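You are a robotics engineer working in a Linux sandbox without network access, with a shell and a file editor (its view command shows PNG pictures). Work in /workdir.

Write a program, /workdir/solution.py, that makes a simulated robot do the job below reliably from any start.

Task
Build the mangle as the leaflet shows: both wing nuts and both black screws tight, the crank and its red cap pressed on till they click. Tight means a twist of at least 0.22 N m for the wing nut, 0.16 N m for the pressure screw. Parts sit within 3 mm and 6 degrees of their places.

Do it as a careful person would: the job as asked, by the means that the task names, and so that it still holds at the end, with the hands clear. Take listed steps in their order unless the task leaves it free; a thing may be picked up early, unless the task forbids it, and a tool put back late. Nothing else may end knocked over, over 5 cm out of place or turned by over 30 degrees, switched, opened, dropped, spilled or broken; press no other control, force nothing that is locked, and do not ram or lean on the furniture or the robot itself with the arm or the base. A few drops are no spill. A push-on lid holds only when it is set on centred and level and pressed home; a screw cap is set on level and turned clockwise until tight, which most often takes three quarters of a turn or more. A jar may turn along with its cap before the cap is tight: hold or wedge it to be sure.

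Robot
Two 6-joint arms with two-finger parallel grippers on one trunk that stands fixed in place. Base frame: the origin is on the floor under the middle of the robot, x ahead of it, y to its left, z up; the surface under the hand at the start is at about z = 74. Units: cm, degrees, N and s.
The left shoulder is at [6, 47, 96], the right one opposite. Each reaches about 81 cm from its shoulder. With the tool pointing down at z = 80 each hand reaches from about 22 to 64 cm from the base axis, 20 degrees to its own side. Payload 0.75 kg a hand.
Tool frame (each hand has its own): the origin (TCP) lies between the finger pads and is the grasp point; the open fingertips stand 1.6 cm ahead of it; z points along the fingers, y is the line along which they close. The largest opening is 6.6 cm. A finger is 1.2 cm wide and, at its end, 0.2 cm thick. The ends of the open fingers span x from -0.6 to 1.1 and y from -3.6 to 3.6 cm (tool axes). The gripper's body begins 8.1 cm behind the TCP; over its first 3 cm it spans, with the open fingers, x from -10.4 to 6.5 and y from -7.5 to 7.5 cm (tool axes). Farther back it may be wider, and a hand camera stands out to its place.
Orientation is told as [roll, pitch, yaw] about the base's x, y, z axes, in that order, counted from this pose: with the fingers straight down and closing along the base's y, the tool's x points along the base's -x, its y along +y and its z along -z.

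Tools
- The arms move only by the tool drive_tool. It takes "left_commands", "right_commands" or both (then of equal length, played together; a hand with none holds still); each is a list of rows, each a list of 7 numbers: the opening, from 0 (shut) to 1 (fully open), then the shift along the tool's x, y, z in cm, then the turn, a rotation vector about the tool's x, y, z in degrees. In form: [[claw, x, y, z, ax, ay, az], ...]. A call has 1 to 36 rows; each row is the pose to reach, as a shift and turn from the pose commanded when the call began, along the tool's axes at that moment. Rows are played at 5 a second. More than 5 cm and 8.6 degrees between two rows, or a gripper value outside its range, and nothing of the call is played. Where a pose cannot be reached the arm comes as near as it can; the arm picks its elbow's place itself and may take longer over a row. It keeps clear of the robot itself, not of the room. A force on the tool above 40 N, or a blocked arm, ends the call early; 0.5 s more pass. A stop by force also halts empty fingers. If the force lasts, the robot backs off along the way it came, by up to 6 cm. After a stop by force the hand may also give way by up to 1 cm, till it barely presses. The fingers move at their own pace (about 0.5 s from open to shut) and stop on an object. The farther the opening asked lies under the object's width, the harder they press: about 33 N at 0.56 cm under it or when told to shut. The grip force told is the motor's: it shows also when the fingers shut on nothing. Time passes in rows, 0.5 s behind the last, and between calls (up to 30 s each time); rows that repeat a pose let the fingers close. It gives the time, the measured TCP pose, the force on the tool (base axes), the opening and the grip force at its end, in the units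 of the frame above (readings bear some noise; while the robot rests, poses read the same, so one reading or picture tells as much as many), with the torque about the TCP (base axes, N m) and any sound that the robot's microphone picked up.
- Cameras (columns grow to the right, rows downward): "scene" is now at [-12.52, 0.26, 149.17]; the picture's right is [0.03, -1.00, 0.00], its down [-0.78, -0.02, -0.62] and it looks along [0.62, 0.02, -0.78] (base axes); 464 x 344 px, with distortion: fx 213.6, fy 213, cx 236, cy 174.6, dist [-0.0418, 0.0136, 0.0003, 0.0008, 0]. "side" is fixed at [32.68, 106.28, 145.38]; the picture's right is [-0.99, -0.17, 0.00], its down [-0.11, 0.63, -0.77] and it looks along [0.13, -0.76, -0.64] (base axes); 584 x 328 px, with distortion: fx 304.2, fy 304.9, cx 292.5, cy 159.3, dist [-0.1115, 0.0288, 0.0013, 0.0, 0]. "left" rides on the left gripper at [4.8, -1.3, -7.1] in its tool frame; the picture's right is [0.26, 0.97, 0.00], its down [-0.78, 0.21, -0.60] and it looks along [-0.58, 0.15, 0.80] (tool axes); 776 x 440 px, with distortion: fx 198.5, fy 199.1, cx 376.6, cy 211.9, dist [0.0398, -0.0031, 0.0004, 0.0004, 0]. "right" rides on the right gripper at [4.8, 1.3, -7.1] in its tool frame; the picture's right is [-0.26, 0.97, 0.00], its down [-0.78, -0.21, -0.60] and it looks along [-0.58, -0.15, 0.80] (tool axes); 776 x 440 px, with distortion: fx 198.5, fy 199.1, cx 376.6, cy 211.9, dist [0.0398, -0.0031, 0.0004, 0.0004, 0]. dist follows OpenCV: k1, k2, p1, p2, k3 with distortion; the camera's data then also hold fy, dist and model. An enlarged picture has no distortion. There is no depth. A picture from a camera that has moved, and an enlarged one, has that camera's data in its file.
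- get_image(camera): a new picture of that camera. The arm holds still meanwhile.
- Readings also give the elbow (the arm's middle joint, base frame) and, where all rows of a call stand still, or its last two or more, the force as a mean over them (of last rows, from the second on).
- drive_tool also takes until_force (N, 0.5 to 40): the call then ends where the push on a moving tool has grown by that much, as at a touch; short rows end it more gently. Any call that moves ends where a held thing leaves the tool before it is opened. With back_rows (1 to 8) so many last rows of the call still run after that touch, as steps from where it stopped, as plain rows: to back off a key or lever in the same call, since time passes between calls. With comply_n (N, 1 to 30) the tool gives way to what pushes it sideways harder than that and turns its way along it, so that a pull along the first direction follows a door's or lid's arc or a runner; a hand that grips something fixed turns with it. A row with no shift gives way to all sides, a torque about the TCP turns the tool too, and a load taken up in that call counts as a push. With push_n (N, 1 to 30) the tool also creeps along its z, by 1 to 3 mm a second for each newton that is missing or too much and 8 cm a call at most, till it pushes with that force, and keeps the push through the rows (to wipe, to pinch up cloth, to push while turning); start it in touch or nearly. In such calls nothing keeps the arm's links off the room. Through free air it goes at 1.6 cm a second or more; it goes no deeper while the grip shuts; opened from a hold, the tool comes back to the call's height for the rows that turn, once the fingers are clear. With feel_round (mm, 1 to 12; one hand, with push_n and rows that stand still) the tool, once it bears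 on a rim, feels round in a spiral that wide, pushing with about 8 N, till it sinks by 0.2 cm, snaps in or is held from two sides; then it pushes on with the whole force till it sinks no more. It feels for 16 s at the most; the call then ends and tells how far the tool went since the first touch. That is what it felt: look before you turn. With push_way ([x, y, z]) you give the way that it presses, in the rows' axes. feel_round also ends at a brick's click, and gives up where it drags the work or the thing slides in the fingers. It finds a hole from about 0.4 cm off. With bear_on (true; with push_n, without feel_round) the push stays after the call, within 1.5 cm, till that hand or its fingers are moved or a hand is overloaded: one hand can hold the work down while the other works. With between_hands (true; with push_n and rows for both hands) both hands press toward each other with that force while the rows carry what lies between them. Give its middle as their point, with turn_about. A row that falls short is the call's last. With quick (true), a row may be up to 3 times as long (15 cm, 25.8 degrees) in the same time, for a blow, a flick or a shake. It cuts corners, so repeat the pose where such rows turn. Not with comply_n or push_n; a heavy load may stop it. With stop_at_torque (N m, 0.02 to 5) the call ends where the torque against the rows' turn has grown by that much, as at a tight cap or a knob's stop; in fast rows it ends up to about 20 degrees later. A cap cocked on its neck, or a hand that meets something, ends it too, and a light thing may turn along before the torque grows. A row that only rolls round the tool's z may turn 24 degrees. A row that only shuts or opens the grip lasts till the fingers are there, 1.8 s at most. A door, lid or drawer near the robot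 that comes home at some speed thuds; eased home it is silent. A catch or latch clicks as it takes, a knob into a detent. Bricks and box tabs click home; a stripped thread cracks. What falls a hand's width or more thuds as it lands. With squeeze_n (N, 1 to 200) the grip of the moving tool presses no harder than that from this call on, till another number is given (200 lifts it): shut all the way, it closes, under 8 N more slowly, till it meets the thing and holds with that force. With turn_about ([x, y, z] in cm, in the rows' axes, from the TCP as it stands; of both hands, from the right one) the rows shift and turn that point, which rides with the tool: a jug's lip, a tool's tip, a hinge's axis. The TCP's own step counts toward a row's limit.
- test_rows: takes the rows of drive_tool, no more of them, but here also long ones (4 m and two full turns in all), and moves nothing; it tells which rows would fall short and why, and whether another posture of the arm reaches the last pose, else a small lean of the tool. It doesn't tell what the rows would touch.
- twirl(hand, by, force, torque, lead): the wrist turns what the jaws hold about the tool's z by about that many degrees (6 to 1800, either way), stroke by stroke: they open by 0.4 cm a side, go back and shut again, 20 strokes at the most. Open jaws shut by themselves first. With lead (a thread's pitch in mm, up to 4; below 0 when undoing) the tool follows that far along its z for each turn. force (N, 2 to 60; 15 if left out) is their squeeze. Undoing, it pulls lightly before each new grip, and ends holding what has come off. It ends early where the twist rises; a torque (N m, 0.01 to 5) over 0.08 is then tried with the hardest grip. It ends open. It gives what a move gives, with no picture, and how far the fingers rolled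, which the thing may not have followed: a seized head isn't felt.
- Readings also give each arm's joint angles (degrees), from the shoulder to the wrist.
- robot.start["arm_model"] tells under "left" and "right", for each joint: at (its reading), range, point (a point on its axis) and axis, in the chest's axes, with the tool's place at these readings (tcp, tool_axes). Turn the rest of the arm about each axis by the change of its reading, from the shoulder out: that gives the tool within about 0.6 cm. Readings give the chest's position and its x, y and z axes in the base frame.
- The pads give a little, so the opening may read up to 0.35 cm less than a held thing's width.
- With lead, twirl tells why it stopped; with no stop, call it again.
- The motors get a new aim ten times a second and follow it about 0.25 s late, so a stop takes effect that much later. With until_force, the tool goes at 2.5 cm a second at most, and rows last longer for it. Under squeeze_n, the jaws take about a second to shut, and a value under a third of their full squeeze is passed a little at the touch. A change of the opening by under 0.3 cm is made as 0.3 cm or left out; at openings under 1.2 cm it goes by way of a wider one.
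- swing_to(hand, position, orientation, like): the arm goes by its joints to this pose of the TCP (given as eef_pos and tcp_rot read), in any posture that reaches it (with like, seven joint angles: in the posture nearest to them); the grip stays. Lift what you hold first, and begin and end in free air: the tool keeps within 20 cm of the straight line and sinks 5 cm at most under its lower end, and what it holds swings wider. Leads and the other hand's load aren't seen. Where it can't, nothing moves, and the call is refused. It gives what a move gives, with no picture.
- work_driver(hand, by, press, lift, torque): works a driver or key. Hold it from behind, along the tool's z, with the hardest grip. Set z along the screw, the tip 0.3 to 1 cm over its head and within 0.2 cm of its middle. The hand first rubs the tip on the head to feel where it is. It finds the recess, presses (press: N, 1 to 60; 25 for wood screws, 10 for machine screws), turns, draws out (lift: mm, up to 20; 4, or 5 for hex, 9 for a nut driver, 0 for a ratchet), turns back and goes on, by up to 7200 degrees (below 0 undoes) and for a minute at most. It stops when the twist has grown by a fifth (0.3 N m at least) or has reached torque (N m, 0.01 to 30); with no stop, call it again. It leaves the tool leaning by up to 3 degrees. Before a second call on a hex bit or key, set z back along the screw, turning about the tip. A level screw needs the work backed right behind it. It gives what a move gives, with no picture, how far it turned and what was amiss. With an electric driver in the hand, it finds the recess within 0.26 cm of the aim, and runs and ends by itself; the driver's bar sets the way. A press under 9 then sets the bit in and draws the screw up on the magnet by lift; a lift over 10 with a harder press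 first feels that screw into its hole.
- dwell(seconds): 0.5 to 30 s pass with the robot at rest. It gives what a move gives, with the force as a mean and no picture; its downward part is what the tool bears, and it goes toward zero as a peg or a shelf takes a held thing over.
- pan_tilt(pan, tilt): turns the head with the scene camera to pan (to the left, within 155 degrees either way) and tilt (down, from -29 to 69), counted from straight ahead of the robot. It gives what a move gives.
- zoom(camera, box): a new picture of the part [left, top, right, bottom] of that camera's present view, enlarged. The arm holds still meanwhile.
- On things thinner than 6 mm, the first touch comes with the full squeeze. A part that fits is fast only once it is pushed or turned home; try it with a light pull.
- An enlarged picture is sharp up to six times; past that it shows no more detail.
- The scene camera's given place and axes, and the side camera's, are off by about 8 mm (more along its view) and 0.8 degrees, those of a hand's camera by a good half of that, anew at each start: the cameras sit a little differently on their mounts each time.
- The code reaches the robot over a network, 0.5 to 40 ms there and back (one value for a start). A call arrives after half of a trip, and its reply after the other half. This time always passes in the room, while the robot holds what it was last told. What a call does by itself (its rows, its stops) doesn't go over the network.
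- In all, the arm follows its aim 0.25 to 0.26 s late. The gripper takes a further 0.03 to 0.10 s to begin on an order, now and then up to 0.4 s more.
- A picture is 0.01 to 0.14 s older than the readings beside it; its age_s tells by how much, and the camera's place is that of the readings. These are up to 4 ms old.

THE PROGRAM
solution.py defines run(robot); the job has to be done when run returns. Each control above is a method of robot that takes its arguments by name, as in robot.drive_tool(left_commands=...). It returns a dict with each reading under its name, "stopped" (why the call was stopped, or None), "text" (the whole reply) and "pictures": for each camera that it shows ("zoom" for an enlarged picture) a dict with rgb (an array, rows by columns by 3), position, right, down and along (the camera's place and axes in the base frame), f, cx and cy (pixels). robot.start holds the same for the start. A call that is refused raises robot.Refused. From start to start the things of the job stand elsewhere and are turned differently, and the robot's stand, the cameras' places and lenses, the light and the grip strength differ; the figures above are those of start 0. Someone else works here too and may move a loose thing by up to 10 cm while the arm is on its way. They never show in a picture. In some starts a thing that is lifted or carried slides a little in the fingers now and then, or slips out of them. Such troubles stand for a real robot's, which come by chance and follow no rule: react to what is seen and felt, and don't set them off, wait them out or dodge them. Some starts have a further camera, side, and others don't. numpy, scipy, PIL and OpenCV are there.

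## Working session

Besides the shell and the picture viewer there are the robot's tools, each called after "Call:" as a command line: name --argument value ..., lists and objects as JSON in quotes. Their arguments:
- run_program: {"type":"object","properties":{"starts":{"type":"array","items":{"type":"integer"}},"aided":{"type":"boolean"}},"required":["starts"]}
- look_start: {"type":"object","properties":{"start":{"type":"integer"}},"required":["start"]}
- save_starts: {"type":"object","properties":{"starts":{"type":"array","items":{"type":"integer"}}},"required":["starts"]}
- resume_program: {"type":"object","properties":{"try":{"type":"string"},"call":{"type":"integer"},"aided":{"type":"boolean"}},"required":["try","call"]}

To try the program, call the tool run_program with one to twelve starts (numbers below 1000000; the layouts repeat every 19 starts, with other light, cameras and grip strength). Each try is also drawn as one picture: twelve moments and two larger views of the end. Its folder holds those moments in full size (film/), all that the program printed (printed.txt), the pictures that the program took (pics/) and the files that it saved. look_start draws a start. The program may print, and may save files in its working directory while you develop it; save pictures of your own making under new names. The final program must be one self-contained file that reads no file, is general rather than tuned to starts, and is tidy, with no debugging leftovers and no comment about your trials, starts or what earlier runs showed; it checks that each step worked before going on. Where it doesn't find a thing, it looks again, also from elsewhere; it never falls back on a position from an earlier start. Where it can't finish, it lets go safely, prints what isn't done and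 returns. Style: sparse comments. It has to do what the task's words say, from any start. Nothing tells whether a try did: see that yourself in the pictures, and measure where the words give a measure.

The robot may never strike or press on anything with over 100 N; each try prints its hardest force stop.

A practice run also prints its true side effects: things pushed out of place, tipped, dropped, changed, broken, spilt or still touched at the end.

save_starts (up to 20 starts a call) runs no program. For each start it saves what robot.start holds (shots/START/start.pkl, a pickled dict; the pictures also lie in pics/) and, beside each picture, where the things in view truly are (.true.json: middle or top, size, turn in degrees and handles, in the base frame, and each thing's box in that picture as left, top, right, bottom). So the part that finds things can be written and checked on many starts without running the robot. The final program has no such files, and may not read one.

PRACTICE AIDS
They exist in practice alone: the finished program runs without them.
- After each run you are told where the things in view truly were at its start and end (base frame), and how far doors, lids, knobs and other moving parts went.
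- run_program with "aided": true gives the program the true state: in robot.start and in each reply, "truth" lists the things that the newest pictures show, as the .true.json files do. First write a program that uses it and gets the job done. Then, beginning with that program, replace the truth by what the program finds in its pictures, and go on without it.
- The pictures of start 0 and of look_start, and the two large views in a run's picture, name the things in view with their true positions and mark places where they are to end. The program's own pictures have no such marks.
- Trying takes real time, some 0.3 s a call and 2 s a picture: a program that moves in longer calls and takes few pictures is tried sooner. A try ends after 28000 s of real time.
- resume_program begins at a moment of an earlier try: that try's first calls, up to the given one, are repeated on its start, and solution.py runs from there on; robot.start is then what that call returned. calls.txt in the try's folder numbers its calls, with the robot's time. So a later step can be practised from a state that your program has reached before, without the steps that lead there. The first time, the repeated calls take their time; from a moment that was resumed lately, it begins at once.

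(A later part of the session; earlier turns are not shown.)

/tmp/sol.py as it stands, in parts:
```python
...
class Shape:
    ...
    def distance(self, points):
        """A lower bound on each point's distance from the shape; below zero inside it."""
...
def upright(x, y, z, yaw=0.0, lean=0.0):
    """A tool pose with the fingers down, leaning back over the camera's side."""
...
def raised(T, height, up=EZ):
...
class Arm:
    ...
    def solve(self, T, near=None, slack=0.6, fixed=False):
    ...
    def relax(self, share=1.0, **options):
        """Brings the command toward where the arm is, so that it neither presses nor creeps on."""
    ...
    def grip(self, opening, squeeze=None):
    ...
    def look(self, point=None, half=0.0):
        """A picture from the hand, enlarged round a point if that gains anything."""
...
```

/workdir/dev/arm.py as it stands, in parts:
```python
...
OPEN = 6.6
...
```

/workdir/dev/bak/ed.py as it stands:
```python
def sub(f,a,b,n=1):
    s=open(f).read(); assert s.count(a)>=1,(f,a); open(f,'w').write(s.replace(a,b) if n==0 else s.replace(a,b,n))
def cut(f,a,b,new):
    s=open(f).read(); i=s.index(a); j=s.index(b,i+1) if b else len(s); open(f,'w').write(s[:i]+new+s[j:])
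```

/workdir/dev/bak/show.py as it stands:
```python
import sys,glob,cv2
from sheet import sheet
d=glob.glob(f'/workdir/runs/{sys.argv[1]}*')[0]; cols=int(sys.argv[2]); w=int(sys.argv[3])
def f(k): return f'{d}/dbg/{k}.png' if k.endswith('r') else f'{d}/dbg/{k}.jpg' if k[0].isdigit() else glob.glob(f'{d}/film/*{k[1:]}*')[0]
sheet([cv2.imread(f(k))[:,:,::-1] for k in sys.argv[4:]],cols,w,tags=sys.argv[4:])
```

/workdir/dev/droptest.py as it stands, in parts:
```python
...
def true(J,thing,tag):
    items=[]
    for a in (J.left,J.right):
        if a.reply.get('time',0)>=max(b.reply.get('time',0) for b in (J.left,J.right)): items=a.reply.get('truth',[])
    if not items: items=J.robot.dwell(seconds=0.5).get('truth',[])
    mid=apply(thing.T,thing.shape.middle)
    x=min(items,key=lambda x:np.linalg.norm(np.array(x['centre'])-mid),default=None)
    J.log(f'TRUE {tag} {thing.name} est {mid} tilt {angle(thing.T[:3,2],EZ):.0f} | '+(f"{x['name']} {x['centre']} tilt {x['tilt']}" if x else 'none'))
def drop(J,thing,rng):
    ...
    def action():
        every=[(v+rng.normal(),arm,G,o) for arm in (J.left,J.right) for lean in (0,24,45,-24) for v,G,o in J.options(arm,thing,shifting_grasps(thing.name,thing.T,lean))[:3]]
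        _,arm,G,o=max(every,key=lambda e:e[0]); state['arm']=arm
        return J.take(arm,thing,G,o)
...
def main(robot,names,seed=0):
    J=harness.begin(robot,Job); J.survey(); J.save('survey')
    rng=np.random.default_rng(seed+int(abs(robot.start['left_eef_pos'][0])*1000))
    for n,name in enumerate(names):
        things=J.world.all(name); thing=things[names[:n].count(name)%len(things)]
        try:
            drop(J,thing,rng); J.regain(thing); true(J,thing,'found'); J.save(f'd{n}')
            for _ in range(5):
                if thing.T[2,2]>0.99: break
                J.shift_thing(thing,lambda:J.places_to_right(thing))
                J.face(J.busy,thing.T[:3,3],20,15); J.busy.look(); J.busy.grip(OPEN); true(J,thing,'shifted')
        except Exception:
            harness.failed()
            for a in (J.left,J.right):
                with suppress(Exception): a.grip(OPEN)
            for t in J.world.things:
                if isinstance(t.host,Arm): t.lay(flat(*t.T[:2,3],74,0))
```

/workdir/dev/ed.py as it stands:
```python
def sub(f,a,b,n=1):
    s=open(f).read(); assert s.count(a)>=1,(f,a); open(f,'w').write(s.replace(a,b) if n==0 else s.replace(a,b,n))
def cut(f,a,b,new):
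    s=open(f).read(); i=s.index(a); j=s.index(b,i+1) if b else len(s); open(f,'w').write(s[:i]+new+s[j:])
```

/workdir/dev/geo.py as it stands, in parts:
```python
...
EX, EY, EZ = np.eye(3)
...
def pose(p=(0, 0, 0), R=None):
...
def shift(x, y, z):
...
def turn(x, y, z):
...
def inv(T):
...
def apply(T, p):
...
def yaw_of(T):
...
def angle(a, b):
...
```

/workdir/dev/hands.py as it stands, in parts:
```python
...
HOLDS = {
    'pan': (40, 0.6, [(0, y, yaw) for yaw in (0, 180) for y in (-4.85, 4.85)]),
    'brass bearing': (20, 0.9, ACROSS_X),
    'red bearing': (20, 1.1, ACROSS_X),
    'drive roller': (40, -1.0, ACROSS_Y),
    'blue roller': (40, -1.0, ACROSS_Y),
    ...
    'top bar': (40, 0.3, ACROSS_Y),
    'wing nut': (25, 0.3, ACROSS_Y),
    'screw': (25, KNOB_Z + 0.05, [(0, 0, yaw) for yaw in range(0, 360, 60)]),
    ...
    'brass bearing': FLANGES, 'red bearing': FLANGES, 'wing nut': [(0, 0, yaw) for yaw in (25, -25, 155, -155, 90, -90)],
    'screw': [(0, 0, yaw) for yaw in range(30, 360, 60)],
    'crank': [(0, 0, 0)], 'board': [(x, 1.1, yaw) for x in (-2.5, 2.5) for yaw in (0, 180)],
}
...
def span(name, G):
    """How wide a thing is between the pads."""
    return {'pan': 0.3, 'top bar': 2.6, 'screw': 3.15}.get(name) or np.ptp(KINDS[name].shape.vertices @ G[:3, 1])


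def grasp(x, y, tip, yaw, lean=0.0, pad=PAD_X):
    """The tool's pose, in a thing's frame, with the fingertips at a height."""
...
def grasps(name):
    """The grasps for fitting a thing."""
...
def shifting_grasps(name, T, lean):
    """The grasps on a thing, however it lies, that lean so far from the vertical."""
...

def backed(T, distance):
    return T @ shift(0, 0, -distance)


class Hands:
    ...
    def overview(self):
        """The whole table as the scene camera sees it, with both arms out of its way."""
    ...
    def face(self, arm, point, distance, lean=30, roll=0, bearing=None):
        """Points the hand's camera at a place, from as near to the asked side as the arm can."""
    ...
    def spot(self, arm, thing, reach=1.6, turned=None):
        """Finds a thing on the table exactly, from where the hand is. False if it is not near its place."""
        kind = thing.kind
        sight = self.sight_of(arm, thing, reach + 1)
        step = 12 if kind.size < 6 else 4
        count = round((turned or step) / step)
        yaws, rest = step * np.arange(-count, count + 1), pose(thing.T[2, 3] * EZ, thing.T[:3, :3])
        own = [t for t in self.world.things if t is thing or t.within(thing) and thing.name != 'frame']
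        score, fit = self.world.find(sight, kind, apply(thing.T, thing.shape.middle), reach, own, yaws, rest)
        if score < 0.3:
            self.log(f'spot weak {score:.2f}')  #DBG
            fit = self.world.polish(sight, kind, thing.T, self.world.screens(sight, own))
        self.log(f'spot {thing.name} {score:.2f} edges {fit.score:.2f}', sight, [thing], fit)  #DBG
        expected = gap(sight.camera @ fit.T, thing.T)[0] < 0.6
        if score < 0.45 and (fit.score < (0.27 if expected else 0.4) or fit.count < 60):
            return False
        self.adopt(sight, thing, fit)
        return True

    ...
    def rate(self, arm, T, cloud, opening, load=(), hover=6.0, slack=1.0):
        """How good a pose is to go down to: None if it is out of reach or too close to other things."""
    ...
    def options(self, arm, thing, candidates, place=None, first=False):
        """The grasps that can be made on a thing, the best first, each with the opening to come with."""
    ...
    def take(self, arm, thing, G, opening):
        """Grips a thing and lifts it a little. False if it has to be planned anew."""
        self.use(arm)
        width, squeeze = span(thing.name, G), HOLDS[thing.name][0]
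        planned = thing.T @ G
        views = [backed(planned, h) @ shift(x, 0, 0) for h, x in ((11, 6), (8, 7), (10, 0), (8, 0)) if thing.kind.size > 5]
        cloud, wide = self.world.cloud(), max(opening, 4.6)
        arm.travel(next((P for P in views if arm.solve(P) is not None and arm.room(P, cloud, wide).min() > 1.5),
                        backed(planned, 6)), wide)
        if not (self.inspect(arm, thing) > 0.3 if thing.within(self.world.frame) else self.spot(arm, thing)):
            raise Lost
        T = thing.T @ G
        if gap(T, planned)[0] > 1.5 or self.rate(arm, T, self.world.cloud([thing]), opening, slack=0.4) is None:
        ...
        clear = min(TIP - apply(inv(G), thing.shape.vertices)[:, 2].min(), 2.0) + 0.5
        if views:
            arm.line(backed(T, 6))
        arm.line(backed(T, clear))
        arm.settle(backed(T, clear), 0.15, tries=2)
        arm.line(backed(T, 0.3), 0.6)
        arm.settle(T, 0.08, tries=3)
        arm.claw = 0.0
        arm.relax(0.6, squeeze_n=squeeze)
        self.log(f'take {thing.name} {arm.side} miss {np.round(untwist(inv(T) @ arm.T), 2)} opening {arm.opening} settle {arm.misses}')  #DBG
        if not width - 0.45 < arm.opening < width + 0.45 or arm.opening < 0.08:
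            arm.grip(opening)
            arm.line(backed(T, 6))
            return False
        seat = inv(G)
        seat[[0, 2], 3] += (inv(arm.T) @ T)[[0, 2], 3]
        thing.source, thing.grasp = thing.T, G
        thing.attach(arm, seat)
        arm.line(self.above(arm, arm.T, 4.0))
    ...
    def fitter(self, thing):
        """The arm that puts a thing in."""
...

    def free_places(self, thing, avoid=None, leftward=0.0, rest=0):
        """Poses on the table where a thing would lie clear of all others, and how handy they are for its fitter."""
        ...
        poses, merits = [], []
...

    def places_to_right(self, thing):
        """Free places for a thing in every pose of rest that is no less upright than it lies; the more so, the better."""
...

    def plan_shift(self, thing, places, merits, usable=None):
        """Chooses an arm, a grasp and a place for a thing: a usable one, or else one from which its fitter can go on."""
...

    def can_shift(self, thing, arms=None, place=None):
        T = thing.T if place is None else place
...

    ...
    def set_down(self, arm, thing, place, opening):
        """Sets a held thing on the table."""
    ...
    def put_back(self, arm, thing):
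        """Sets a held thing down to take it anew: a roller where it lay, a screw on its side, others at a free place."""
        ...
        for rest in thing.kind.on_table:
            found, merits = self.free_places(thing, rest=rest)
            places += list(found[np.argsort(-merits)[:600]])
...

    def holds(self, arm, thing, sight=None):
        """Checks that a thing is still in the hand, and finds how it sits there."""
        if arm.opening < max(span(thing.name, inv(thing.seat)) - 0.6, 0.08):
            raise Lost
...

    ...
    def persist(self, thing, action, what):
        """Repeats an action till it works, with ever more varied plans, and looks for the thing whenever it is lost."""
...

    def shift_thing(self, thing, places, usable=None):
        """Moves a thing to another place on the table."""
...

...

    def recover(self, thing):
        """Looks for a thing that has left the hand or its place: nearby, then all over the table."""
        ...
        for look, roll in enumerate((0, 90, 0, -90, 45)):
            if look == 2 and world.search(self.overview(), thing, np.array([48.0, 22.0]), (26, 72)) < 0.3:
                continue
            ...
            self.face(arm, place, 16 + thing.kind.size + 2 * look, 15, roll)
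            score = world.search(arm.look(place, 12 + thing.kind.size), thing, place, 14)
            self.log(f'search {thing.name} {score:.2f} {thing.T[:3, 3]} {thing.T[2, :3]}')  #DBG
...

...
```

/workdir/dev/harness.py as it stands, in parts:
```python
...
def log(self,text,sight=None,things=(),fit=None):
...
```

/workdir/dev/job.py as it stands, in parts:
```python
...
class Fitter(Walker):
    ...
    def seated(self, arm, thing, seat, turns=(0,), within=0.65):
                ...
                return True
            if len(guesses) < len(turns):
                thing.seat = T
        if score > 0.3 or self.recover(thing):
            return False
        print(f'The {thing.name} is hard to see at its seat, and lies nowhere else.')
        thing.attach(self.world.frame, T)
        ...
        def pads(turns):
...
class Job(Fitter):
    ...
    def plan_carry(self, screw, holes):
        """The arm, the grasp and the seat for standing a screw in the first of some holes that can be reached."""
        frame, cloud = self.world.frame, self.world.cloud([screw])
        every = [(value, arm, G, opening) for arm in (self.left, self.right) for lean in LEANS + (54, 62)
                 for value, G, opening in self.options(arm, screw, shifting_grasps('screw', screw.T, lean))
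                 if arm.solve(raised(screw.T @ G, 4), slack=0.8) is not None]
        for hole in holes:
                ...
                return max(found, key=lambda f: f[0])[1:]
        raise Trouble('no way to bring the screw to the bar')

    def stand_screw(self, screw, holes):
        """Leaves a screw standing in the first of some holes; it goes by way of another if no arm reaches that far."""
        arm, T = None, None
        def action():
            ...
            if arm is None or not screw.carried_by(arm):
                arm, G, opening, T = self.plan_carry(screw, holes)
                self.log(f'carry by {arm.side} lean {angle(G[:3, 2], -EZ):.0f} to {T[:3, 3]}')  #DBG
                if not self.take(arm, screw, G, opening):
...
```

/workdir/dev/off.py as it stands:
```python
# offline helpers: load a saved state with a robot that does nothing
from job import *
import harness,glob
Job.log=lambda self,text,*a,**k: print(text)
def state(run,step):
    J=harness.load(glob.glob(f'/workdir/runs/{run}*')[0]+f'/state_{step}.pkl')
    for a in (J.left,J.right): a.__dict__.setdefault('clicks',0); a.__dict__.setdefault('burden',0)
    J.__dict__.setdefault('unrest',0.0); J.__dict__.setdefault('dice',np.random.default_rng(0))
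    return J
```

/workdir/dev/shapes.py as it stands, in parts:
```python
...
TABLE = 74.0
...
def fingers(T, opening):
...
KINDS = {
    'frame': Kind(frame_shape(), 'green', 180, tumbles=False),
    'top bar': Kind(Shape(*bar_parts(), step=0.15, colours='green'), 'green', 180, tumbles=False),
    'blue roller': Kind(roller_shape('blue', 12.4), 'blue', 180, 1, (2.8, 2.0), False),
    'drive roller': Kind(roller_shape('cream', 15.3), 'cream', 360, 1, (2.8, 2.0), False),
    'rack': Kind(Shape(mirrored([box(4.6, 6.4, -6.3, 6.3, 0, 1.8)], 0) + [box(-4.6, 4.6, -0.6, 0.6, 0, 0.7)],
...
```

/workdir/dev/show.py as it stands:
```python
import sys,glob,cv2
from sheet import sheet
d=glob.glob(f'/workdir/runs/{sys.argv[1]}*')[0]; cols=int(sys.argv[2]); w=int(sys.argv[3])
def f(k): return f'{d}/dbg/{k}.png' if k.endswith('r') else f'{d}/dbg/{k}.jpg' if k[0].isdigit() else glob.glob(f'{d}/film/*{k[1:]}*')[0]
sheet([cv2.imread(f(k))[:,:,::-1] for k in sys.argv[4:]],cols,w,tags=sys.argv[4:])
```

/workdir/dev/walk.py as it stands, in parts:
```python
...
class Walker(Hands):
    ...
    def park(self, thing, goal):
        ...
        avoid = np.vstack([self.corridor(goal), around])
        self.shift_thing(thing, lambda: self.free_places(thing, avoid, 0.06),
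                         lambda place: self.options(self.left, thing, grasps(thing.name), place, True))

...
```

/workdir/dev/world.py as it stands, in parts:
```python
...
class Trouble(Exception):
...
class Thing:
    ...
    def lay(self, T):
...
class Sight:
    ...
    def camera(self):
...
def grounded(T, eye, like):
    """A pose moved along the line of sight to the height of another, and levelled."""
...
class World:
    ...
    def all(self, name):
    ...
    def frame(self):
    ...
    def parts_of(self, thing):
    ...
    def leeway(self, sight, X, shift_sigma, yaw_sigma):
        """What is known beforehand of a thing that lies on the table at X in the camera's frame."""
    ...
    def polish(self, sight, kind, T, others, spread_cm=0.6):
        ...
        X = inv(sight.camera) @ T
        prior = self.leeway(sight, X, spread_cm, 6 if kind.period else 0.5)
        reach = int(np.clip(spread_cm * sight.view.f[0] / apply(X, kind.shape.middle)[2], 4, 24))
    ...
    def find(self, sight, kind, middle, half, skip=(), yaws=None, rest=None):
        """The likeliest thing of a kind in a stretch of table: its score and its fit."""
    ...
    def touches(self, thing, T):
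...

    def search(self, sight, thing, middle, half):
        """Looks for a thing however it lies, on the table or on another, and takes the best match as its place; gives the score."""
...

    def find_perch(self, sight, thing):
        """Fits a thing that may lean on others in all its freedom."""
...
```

View /workdir/pics/a.png

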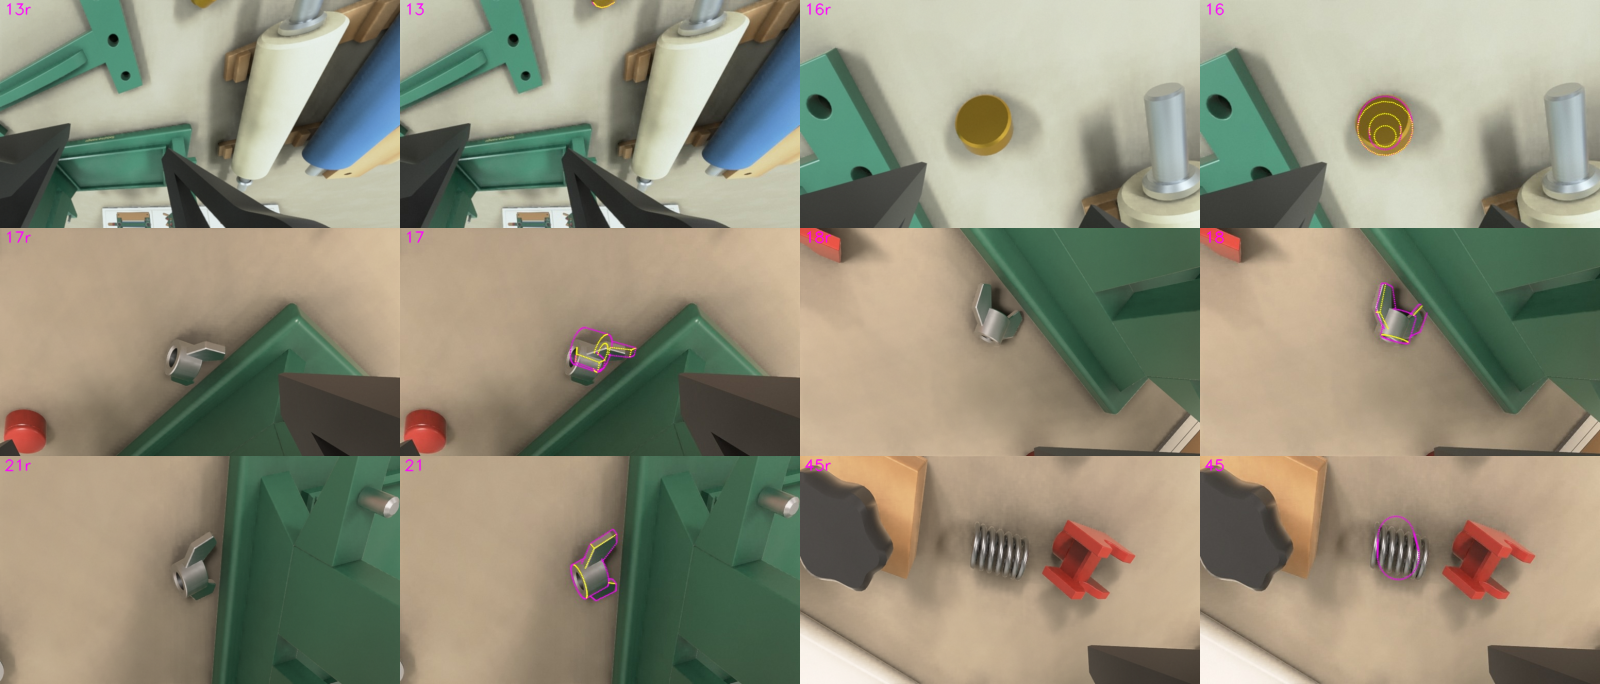

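```bash
cd /workdir/dev; python - <<'E'
from ed import *
# --- world: search over several sights
sub('world.py',"prior = self.leeway(sight, X, spread_cm, 6 if kind.period else 0.5)","prior = self.leeway(sight, X, spread_cm, 6 if kind.period or abs(T[2, 2]) < 0.99 else 0.5)")
cut('world.py',"    def search(self, sight, thing, middle, half):","    def find_perch(",'''    def search(self, sights, thing, middle, half):
        """Looks for a thing however it lies, on the table or on another, and takes the best match as its place; gives the score."""
        kind, own, found = thing.kind, self.parts_of(thing), []
        for sight, lift, rest in product(sights, (0, 1.7), kind.rests):
            score, fit = self.find(sight, kind, middle, half, own, rest=shift(0, 0, lift) @ rest)
            T = grounded(sight.camera @ fit.T, sight.camera[:3, 3], fit.rest) if fit else None
            if score > 0.27 and (not lift or thing.name != 'frame' and self.touches(thing, T)):
                tries = [self.find(other, kind, apply(T, kind.shape.middle), 0.4, own, [0], pose(T[2, 3] * EZ, T[:3, :3]))
                         for other in sights if other is not sight] + [(score, fit)]
                value = sum(max(f.fill, 0) * f.score ** 2 * f.count for _, f in tries if f)
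                found.append((value * (1 + 0.05 * (rest[2, 2] > 0.99) - 0.03 * lift), max(s for s, _ in tries), T))
        _, score, T = max(found, key=lambda f: f[0], default=(0, 0.0, thing.T))
        self.values = sorted(((round(v), round(float(T[2, 2]), 2), round(float(T[2, 3]) - 74, 1)) for v, _, T in found), reverse=True)[:5]  #DBG
        thing.lay(T @ turn(0, 0, 180) if thing.name == 'frame' and T[0, 1] < 0 else T)
        return score

''')
# --- hands
sub('hands.py',"""    'screw': [(0, 0, yaw) for yaw in range(30, 360, 60)],
""","")
sub('hands.py',"""{'pan': 0.3, 'top bar': 2.6, 'screw': 3.15}.get(name) or np.ptp(KINDS[name].shape.vertices @ G[:3, 1])
""","""{'pan': 0.3, 'top bar': 2.6, 'screw': 3.15, 'crank': 2.3}.get(name) or np.ptp(KINDS[name].shape.vertices @ G[:3, 1])


def least_span(name, G):
    \"\"\"A thing that is gripped askew turns to suit the pads.\"\"\"
    return min(span(name, G @ turn(0, 0, a)) for a in range(-45, 46, 15))
""")
sub('hands.py',"def backed(T, distance):",'''def rough_grasps(name, T, lean):
    """Grasps on a small thing from all sides, whether or not they meet its faces; the first closes square to its axis."""
    x, y, z = apply(T, (4.76, 0, 4.6) if name == 'crank' else (0, 0, HOLDS[name][1] + 0.6))
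    found = [inv(T) @ grasp(x, y, max(z - 0.6, TABLE + 0.25) + 0.004 * abs(lean), yaw_of(T[:, 2:]) + yaw, lean)
             for yaw in range(0, 360, 15) if KINDS[name].size < 6]
    return [G for G in found if span(name, G) < OPEN - 1 and all(
        finger.distance(apply(inv(P), KINDS[name].cloud)).min() > 0.15 for finger, P in fingers(G, span(name, G) + 0.9))]


def standing(kind, rest, G):
    """The turn about its own axis with which a thing in a grasp can be set down in a pose of rest, or None."""
    spins = range(0, 360, kind.period) if kind.period else (0, 90 - yaw_of(G[:, 1:]), 270 - yaw_of(G[:, 1:]))
    ups = ((S, kind.rests[rest][2] @ S @ G) for S in (turn(0, 0, spin) for spin in spins))
    return next((S for S, up in ups if abs(up[1]) < 0.15 and up[2] < -0.6), None)


def backed(T, distance):''')
sub('hands.py',"if not width - 0.45 < arm.opening < width + 0.45 or arm.opening < 0.08:","if not max(least_span(thing.name, G) - 0.45, 0.08) < arm.opening < span(thing.name, G) + 0.45:")
sub('hands.py',"""        width, squeeze = span(thing.name, G), HOLDS[thing.name][0]
""","")
sub('hands.py',"arm.relax(0.6, squeeze_n=squeeze)","arm.relax(0.6, squeeze_n=HOLDS[thing.name][0])")
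sub('hands.py',"if arm.opening < max(span(thing.name, inv(thing.seat)) - 0.6, 0.08):","if arm.opening < max(least_span(thing.name, inv(thing.seat)) - 0.6, 0.08):")
cut('hands.py',"    def places_to_right(","    def can_shift(",'''    def plan_shift(self, thing, usable, **wishes):
        """Chooses an arm, a grasp and a place for a thing, with the thing as near to upright as can be.
        The place is a usable one, or one where it can be turned further, or else one from which its fitter can go on."""
        kind, upright_now = thing.kind, thing.T[2, 2] > 0.99
        for makers in ([shifting_grasps], [rough_grasps]) if upright_now else ([shifting_grasps, rough_grasps],):
            every = [(value - 3 * (span(thing.name, G) - least_span(thing.name, G)) - (make is rough_grasps), arm, G, opening)
                     for make in makers for lean in LEANS for candidates in [make(thing.name, thing.T, lean)]
                     for arm in (self.left, self.right)
                     for value, G, opening in self.options(arm, thing, candidates)[:5 if upright_now else None]]
            for rest in sorted(kind.on_table, key=lambda n: -kind.rests[n][2, 2]):
                fair = [(*way, S) for way in every for S in [standing(kind, rest, way[2])] if S is not None]
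                plan = fair and self.match_place(thing, fair, *self.free_places(thing, rest=rest, **wishes), usable)
                if plan:
                    return plan
        raise Trouble(f'no way to move the {thing.name}')

    def match_place(self, thing, ways, places, merits, usable):
        cloud = self.world.cloud(self.world.parts_of(thing))
        values = np.full((len(ways), len(places) + 1), -np.inf)
        for row, (value, arm, G, _, S) in zip(values[:, :-1], ways):
            tools = places @ (S @ G)
            spare = arm.chain.upper + arm.chain.fore - np.linalg.norm(tools[:, :3] @ (0, 0, -arm.chain.hand, 1) - arm.chain.base, axis=1)
            aim = np.einsum('ij,ij->i', tools[:, :2, 0], places[:, :2, 3] - arm.chain.base[:2]) / (81 - spare)
            row[spare > 1.3] = (0.6 * value + merits + 0.4 * np.minimum(spare, 4) - 0.5 * aim)[spare > 1.3]
        for test in (lambda place: usable(place) or self.can_turn(thing, place),
                     lambda place: self.can_shift(thing, [self.fitter(thing)], place)):
            left = values.copy()
            for _ in range(200):
                i, j = np.unravel_index(left.argmax(), left.shape)
                if np.isinf(left[i, j]):
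                    break
                _, arm, G, opening, S = ways[i]
                near = np.abs(places[:, :2, 3] - places[j, :2, 3]).max(1) < 2
                same = near & (np.abs(places[:, :3, :3] - places[j, :3, :3]).max((1, 2)) < 0.15)
                if self.rate(arm, places[j] @ S @ G, cloud, opening, hover=4.0) is None:
                    left[i, :-1][same] = -np.inf
                elif test(places[j]):
                    return arm, G, opening, places[j] @ S
                else:
                    left[:, :-1][:, same if thing.kind.period or abs(places[j, 2, 2]) < 0.99 else near] = -np.inf
        return None

    def can_turn(self, thing, place):
        """Whether a thing that lay at a place could be taken so as to be set down more upright."""
        rests = [n for n in thing.kind.on_table if thing.kind.rests[n][2, 2] > place[2, 2] + 0.3]
        candidates = [G for make in (shifting_grasps, rough_grasps) for lean in (45, -45) if rests
                      for G in make(thing.name, place, lean) if any(standing(thing.kind, n, G) is not None for n in rests)]
        return any(value > -2 for arm in (self.left, self.right) for value, _, _ in self.options(arm, thing, candidates, place))

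''')
cut('hands.py',"    def shift_thing(","    def recover(",'''    def shift_thing(self, thing, usable, **wishes):
        """Moves a thing to another place on the table; where it may not have come to lie as planned, looks at it."""
        def action():
            if isinstance(thing.host, Arm):
                self.put_back(thing.host, thing)
            arm, G, opening, place = self.plan_shift(thing, usable, **wishes)
            self.log(f'shift {thing.name} by {arm.side} to {np.round(place[:2, 3])} {yaw_of(place):.0f} lean {angle((thing.T @ G)[:3, 2], -EZ):.0f} tilt {angle(thing.T[:3, 2], EZ):.0f} to {angle(place[:3, 2], EZ):.0f} span {least_span(thing.name, G):.1f} {span(thing.name, G):.1f}')  #DBG
            sure = min(thing.T[2, 2], place[2, 2]) > 0.99 and least_span(thing.name, G) > span(thing.name, G) - 0.2
            if not (self.take(arm, thing, G, opening) and self.set_down(arm, thing, place, opening)):
                return False
            if not sure and thing.kind.size < 6 and not self.examine(arm, thing):
                raise Lost
            return True
        self.persist(thing, action, 'move')

    def bring(self, thing, wanted):
        """Shifts a thing till its fitter can take it with one of the wanted grasps; gives those it can."""
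        for _ in range(8):
            found = self.options(self.fitter(thing), thing, wanted)
            if found:
                return found
            self.shift_thing(thing, lambda place: self.options(self.fitter(thing), thing, wanted, place, True))
        raise Trouble(f'the {thing.name} could not be brought within reach')

    def examine(self, arm, thing):
        """Finds how a thing lies near its known place, from above and from the side that the frame leaves free."""
        world, middle, sights = self.world, apply(thing.T, thing.shape.middle), []
        toward = world.frame.T[:3, 3] - middle
        free = math.degrees(math.atan2(*toward[1::-1])) if 1 < np.linalg.norm(toward[:2]) < 25 else None
        for views in ([(0, 0, None)], [(40, 0, free), (40, 90, None)]):
            for view in views:
                with suppress(Trouble):
                    self.face(arm, middle, 13 + thing.kind.size, *view)
                    sights.append(arm.look(middle, thing.kind.size + 4.5))
                    break
        score = world.search(sights, thing, middle, 2.5)
        for sight in sights:  #DBG
            self.log(f'search {thing.name} {score:.2f} {thing.T[:3, 3]} {thing.T[2, :3]} {world.values}', sight, [thing])  #DBG
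        if score > 0.33 and thing.name != 'frame' and world.touches(thing, thing.T):
            world.find_perch(sights[0], thing)
            self.log(f'search perch {thing.T[:3, 3]} {thing.T[2, :3]}', sights[0], [thing])  #DBG
        return score > 0.33

''')
sub('hands.py',"world.search(self.overview(), thing,","world.search([self.overview()], thing,")
cut('hands.py',"            score = world.search(arm.look(place, 12","        return False\n\n    def regain",'''            score = world.search([arm.look(place, 12 + thing.kind.size)], thing, place, 14)
            self.log(f'search {thing.name} {score:.2f} {thing.T[:3, 3]} {thing.T[2, :3]}')  #DBG
            if score > 0.27 and self.examine(arm, thing):
                return True
''')
sub('hands.py',"def free_places(self, thing, avoid=None, leftward=0.0, rest=0):","def free_places(self, thing, rest, avoid=None, leftward=0.0):")
sub('hands.py',"self.free_places(thing, rest=rest, **wishes)","self.free_places(thing, rest, **wishes)")
sub('hands.py',"self.free_places(thing, rest=rest)","self.free_places(thing, rest)")
sub('walk.py',"""        self.shift_thing(thing, lambda: self.free_places(thing, avoid, 0.06),
                         lambda place: self.options(self.left, thing, grasps(thing.name), place, True))""",
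"""        self.shift_thing(thing, lambda place: self.options(self.left, thing, grasps(thing.name), place, True),
                         avoid=avoid, leftward=0.06)""")
sub('droptest.py',"J.shift_thing(thing,lambda:J.places_to_right(thing))","J.shift_thing(thing,lambda place:place[2,2]>0.99)")
sub('droptest.py',"J.face(J.busy,thing.T[:3,3],20,15); J.busy.look(); J.busy.grip(OPEN); true(J,thing,'shifted')","true(J,thing,'shifted')")
sub('droptest.py',"for lean in (0,24,45,-24) for v,G,o in J.options(arm,thing,shifting_grasps(thing.name,thing.T,lean))[:3]]","for lean in LEANS for v,G,o in J.options(arm,thing,shifting_grasps(thing.name,thing.T,lean) or rough_grasps(thing.name,thing.T,lean))[:3]]")
sub('droptest.py',"    if not items: items=J.robot.dwell(seconds=0.5).get('truth',[])","    items=J.robot.zoom(camera=J.busy.side,box=[250,100,500,340]).get('truth',[]) or items")
E
grep -n "def yaw_of" -A4 geo.py
cat > t50.py <<'E'
from off import *
import sys,time
np.set_printoptions(precision=1,suppress=True,linewidth=200)
for run,sts in (('070_start1','d0 d2 d4 d5 d8 d9 d10 d11'),('070_start2','d2 d5 d6 d7 d10')):
  for st in sts.split():
    J=state(run,st); n=int(st[1:]); names=['button','brass bearing','red bearing','wing nut','cap','button','brass bearing','red bearing','wing nut','spring','crank','cap']
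    name=names[n]; things=J.world.all(name); t=things[names[:n].count(name)%len(things)]
    out=f'{run} {st} {name} {t.T[:3,3]}'
    for k in range(5):
        if t.T[2,2]>0.99: break
        t0=time.time()
        try: arm,G,o,place=J.plan_shift(t,lambda p:p[2,2]>0.99)
        except Trouble: out+=' FAIL'; break
        out+=f' | {arm.side[0]} lean {angle((t.T@G)[:3,2],-EZ):.0f}>{angle((place@G)[:3,2],-EZ):.0f} tilt {angle(t.T[:3,2],EZ):.0f}>{angle(place[:3,2],EZ):.0f} span {least_span(name,G):.1f}/{span(name,G):.1f} {time.time()-t0:.0f}s'
        t.lay(place)
    print(out,flush=True)
E
python t50.py
```

```text
65:def yaw_of(T):
66-    return math.degrees(math.atan2(T[1, 0], T[0, 0]))
67-
68-
69-def angle(a, b):
070_start1 d0 button [ 34.  -15.   75.5] | r lean 45>45 tilt 180>90 span 2.2/2.2 2s | l lean 45>45 tilt 90>0 span 2.2/2.2 1s
070_start1 d2 red bearing [37.9 -7.1 75.2] | l lean 24>24 tilt 90>90 span 3.8/3.8 1s | l lean 45>45 tilt 90>0 span 3.8/3.8 1s
070_start1 d4 cap [50.4 -1.7 75.5] | r lean 24>24 tilt 180>180 span 2.1/2.1 1s | r lean 45>45 tilt 180>90 span 2.1/2.1 1s | l lean 45>45 tilt 90>0 span 2.1/2.1 1s
070_start1 d5 button [41.  -4.1 75.5] | r lean 0>0 tilt 180>180 span 2.2/2.2 2s | l lean 45>45 tilt 180>90 span 2.2/2.2 2s | l lean 48>45 tilt 90>0 span 2.2/2.2 1s
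070_start1 d8 wing nut [46.6  0.1 74.8] | r lean 12>12 tilt 90>90 span 2.0/2.0 1s | r lean 45>38 tilt 90>49 span 2.2/3.1 1s | l lean 4>49 tilt 49>0 span 1.7/1.7 1s
070_start1 d9 spring [53.4 -9.9 75. ] | r lean 0>0 tilt 90>90 span 1.9/1.9 0s | r lean 45>45 tilt 90>0 span 1.9/1.9 1s
070_start1 d10 crank [ 74.7 -33.9  75.2] | r lean 45>45 tilt 90>0 span 2.3/2.3 0s
070_start1 d11 cap [42.1 -2.1 75.5] | r lean 45>45 tilt 180>90 span 2.1/2.1 2s | l lean 45>45 tilt 90>0 span 2.1/2.1 1s
070_start2 d2 red bearing [37.9 -2.2 75.8] | l lean 45>45 tilt 72>90 span 3.9/4.0 1s | l lean 45>45 tilt 90>0 span 3.8/3.8 1s
070_start2 d5 button [ 31.5 -17.9  75.5] | l lean 45>45 tilt 180>90 span 2.2/2.2 1s | l lean 45>45 tilt 90>0 span 2.2/2.2 1s
070_start2 d6 brass bearing [30.6  1.  75.2] | l lean 45>45 tilt 90>0 span 3.8/3.8 1s
070_start2 d7 red bearing [41.9  9.8 75.9] | l lean 45>45 tilt 90>90 span 3.4/3.4 1s | l lean 45>45 tilt 90>0 span 3.8/3.8 1s
070_start2 d10 crank [ 35.8 -18.5  75.2] | r lean 12>12 tilt 90>90 span 2.3/2.3 0s | r lean 45>45 tilt 90>0 span 2.3/2.3 0s
```

```bash
cd /workdir/dev; python - <<'E'
from ed import *
sub('hands.py',"def backed(T, distance):",'''def turning_grasps(name, T, rests):
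    """The grasps with which a thing can be turned far, from how it lies into one of some poses of rest."""
    return [G for make in (shifting_grasps, rough_grasps) for lean in (45, -45) if rests for G in make(name, T, lean)
            if any(standing(KINDS[name], rest, G) is not None for rest in rests)]


def backed(T, distance):''')
cut('hands.py',"        rests = [n for n in thing.kind.on_table if thing.kind.rests[n][2, 2] > place[2, 2] + 0.3]","    def can_shift(",'''        least = max(place[2, 2] + 0.1, 0.99 if place[2, 2] > -0.15 else -0.1)
        candidates = turning_grasps(thing.name, place, [n for n in thing.kind.on_table if thing.kind.rests[n][2, 2] > least])
        return any(value > -2 for arm in (self.left, self.right) for value, _, _ in self.options(arm, thing, candidates, place))

''')
sub('job.py','''        """The arm, the grasp and the seat for standing a screw in the first of some holes that can be reached."""''',
'''        """The arm, the grasp and the seat for standing a screw in the first of some holes that can be reached, or None."""''')
sub('job.py',"""        every = [(value, arm, G, opening) for arm in (self.left, self.right) for lean in LEANS + (54, 62)
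                 for value, G, opening in self.options(arm, screw, shifting_grasps('screw', screw.T, lean))
                 if arm.solve(raised(screw.T @ G, 4), slack=0.8) is not None]""",
"""        if screw.T[2, 2] > 0.99:
            candidates = [G for lean in LEANS + (54, 62) for G in shifting_grasps('screw', screw.T, lean)]
        else:
            candidates = turning_grasps('screw', screw.T, [0])
        every = [(value, arm, G, opening) for arm in (self.left, self.right) for value, G, opening in self.options(arm, screw, candidates)
                 if arm.solve(raised(screw.T @ G, 4), slack=0.8) is not None]""")
sub('job.py',"""        raise Trouble('no way to bring the screw to the bar')
""","""        return None
""")
sub('job.py',"""it goes by way of another if no arm reaches that far.""","""it goes by way of another, or of the table, if no arm reaches that far.""")
sub('job.py',"""                arm, G, opening, T = self.plan_carry(screw, holes)
""","""                plan = self.plan_carry(screw, holes)
                if plan is None:
                    self.shift_thing(screw, lambda place: self.options(self.left, screw, turning_grasps('screw', place, [0]), place, True))
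                    return False
                arm, G, opening, T = plan
""")
E
python t50.py | grep nut; grep -nE "roller" ../runs/069_start16/log.txt | grep -v "stack" | sed -E 's/ +/ /g' | cut -c1-190 | head -32; grep -h "stack" ../runs/069_start16/log.txt | grep -o "drive roller [^|]*" | head -5
```

```text
070_start1 d8 wing nut [46.6  0.1 74.8] | r lean 12>12 tilt 90>90 span 2.0/2.0 1s | r lean 45>45 tilt 90>0 span 2.6/3.3 1s
125:[201 297s] fetch drive roller lean 19 height 0.0
126:[203 301s] spot drive roller 0.52 edges 0.67 <40>
127:[209 308s] take drive roller left miss [-0.03 -0. 0.04 0.1 -0.05 0.11] opening 3.89 settle [0.21, 0.03]
129:[212 314s] holds drive roller 0.71 [-0. 0.03 0. -0.01 0.03 0.04] 0.72 [-0.17 0.03 0.06 -0.11 0.21 0.02] <42>
131:[214 317s] holds drive roller 0.62 [ 0. -0.01 0.14 0.18 1.29 0.22] 0.79 [ 0.19 -0.01 0.36 0.18 -0.38 0.09] <44>
133:[216 319s] truth drive roller off [ 0.15 -0.09 0. ] yaw 171.0 tilt 90
137:[219 322s] truth drive roller off [ 0.13 -0.12 -0. ] yaw 170.0 tilt 90
141:[227 328s] inspect drive roller 0.68 n 328 off [ 0.14 -0.03 0.31] [-0.11 2.76 0.18] of [0.68] <46>
142:[227 328s] truth drive roller off [-0.03 -0.06 -0.24] yaw 170.0 tilt 90
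144:[227 328s] seated drive roller 0.68 off 0.91
146:[229 328s] inspect drive roller 0.68 n 327 off [ 0.18 -0.02 0.22] [-0.13 2.47 0.06] of [0.68 0.68 0.68] <48>
147:[229 328s] truth drive roller off [-0.07 -0.06 -0.16] yaw 170.0 tilt 90
149:[229 328s] seated drive roller 0.68 off 0.76
150:[229 328s] fetch drive roller lean 15 height 0.0
152:[232 331s] inspect drive roller 0.68 n 341 off [-0.09 -0.01 -0.14] [-0. -2.25 -0.32] of [0.68] <50>
153:[232 331s] shift drive roller by left to [30. 24.] -90 lean 12
155:[235 332s] inspect drive roller 0.68 n 361 off [-0.03 0.01 -0.04] [-0.04 -0.32 -0.06] of [0.68] <52>
156:[240 338s] take drive roller left miss [ 0.05 0.03 0.05 0.08 0.04 -0. ] opening 3.94 settle [0.11, 0.04]
157:[243 343s] holds drive roller 0.54 [ 0. 0.01 0.05 -0.05 0.43 -0.03] 0.53 [-0.07 0.02 0.09 -0.18 0.49 -0.02] <53>
158:[247 347s] fetch drive roller lean 15 height 0.0
159:[249 349s] spot drive roller 0.68 edges 0.59 <54>
160:[255 355s] take drive roller left miss [ 0.11 -0.02 -0.03 -0.13 -0.27 -0.06] opening 3.92 settle [0.2, 0.09]
162:[258 359s] holds drive roller 0.67 [-0. 0.03 -0.01 -0.04 0.23 0.09] 0.67 [-0. 0.03 -0.01 -0.18 0.24 0.13] <56>
164:[260 362s] holds drive roller 0.87 [ 0. 0. -0.01 0.01 -1.4 0.05] 0.86 [ 0.16 0. -0.06 0.04 -1.64 0.11] <58>
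166:[262 364s] truth drive roller off [-0.17 -0.08 0.11] yaw 170.0 tilt 90
170:[265 368s] truth drive roller off [-0.18 -0.14 0.11] yaw 170.0 tilt 90
173:[272 373s] inspect drive roller 0.67 n 315 off [0.1 0.02 0.17] [-0.21 2.61 0.66] of [0.67] <60>
174:[272 373s] truth drive roller off [-0.1 -0.04 -0.1 ] yaw 170.0 tilt 90
176:[272 373s] seated drive roller 0.67 off 0.74
178:[274 373s] inspect drive roller 0.67 n 315 off [0.1 0.04 0.16] [-0.21 2.59 0.59] of [0.67 0.68 0.67] <62>
179:[274 373s] truth drive roller off [-0.11 -0.05 -0.1 ] yaw 170.0 tilt 90
181:[274 373s] seated drive roller 0.67 off 0.72
drive roller 1.33 -0.07 6.40 t90 
drive roller 1.33 -0.07 6.40 t90 
drive roller 1.22 0.01 6.40 t90 
drive roller 1.22 0.01 6.40 t90 
drive roller 1.25 -0.19 6.40 t90 
```

```bash
cd /workdir/dev; python show.py 069_start16 3 560 46r 46 60; grep -h "inspect drive roller\|inspect blue" ../runs/06[259]*/log.txt | sed -E 's/ +/ /g; s/of \[.*\]//' | cut -d']' -f2- | cut -c1-110
```

```text
 inspect drive roller 0.76 n 263 off [ 0.04 0.13 -0.08] [ 0.64 -0.93 -0.09]  <71>
 inspect blue roller 0.83 n 252 off [-0.27 0.03 -0.22] [-0.68 -0.6 0.08]  <78>
 inspect drive roller 0.64 n 326 off [-0.01 -0.01 0.09] [ 0.33 -0.47 -0.43]  <50>
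 inspect blue roller 0.90 n 244 off [ 0.03 0.22 -0.18] [ 0.22 -0.87 0.07]  <57>
 inspect drive roller 0.65 n 325 off [0.01 0.03 0.27] [-0.19 2.13 0.18]  <50>
 inspect drive roller 0.66 n 328 off [0.08 0.02 0.14] [-0.21 1.46 0.03]  <52>
 inspect blue roller 0.88 n 245 off [-0.13 0.22 -0.06] [-0.22 -0.7 -0.05]  <59>
 inspect drive roller 0.67 n 325 off [0.14 0.07 0.14] [-0.02 -0.1 0.46]  <70>
 inspect blue roller 0.87 n 260 off [-0.01 0.2 -0.04] [-0.16 -1.33 -0.02]  <77>
 inspect drive roller 0.66 n 328 off [ 0.05 -0.05 0.22] [0. 1.43 0.18]  <48>
 inspect blue roller 0.87 n 250 off [-0.02 0.27 -0.19] [ 0.23 -0.89 -0.13]  <55>
 inspect drive roller 0.66 n 331 off [0.23 0.08 0.14] [ 0.52 -0.78 -0.16]  <48>
 inspect blue roller 0.85 n 264 off [-0.06 0.16 -0.1 ] [-0.01 -1.19 -0.31]  <55>
 inspect drive roller 0.70 n 308 off [0.25 0.07 0.15] [-0.1 1.87 -0.08]  <50>
 inspect blue roller 0.89 n 222 off [-0.15 0.21 -0.09] [ 0.13 -1.03 -0.04]  <60>
 inspect drive roller 0.70 n 325 off [0.1 0.04 0.03] [ 0.25 -0.35 -0.09]  <64>
 inspect blue roller 0.86 n 239 off [ 0.02 0.21 -0.1 ] [ 0.03 0.38 -0. ]  <82>
 inspect drive roller 0.68 n 328 off [ 0.14 -0.03 0.31] [-0.11 2.76 0.18]  <46>
 inspect drive roller 0.68 n 327 off [ 0.18 -0.02 0.22] [-0.13 2.47 0.06]  <48>
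 inspect drive roller 0.68 n 341 off [-0.09 -0.01 -0.14] [-0. -2.25 -0.32]  <50>
 inspect drive roller 0.68 n 361 off [-0.03 0.01 -0.04] [-0.04 -0.32 -0.06]  <52>
 inspect drive roller 0.67 n 315 off [0.1 0.02 0.17] [-0.21 2.61 0.66]  <60>
 inspect drive roller 0.67 n 315 off [0.1 0.04 0.16] [-0.21 2.59 0.59]  <62>
 inspect drive roller 0.66 n 353 off [ 0.03 0.03 -0.25] [-0.3 -2.72 -0.64]  <64>
 inspect drive roller 0.68 n 348 off [-0.05 -0.07 0.13] [-0.06 -0.14 0.19]  <66>
 inspect drive roller 0.67 n 356 off [ 0.04 0.07 -0.13] [-0.39 0.25 -0.11]  <68>
 inspect drive roller 0.72 n 297 off [ 0.11 -0.11 0.04] [0.04 1.7 0.23]  <78>
 inspect blue roller 0.92 n 242 off [-0.14 -0.16 -0.23] [-0.08 -0.96 -0.17]  <91>
```

View /workdir/pics/a.png

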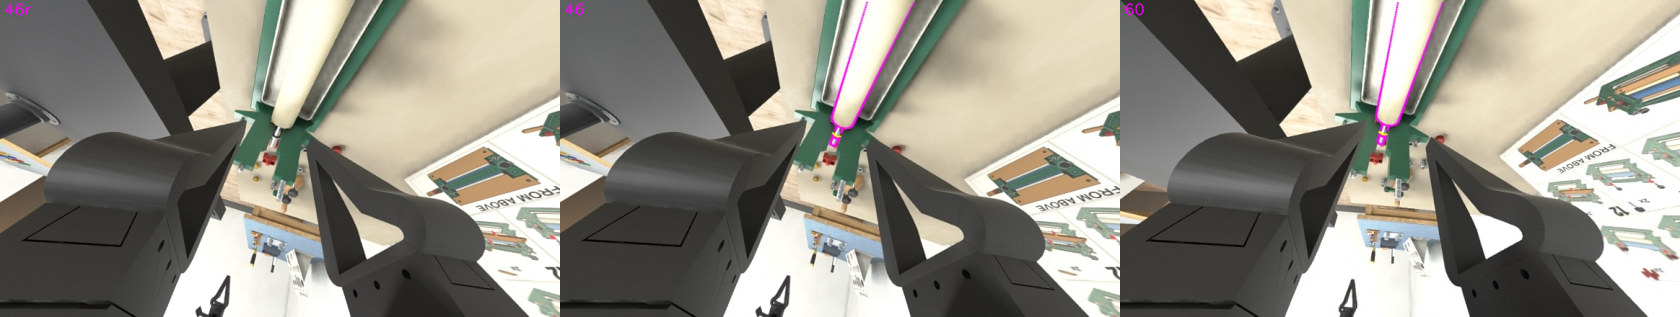

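```bash
cd /workdir/dev; python - <<'E'
from ed import *
sub('job.py',"""            if len(guesses) < len(turns):
                thing.seat = T
""","""            if len(guesses) < len(turns):
                thing.seat = T
                if 'roller' in thing.name:
                    self.face(arm, thing.T[:3, 3], 26, 40, bearing=yaw_of(self.world.frame.T) + 90)
""")
E
cat > ../solution.py <<'E'
import sys; sys.path.insert(0,'/workdir/dev')
import harness,droptest
@harness.guard
def run(robot): droptest.main(robot,['button','brass bearing','red bearing','cap','button','brass bearing','red bearing','wing nut','spring','crank','wing nut','spring'])
E
python -c "import droptest"
```

```text
(no output)
```

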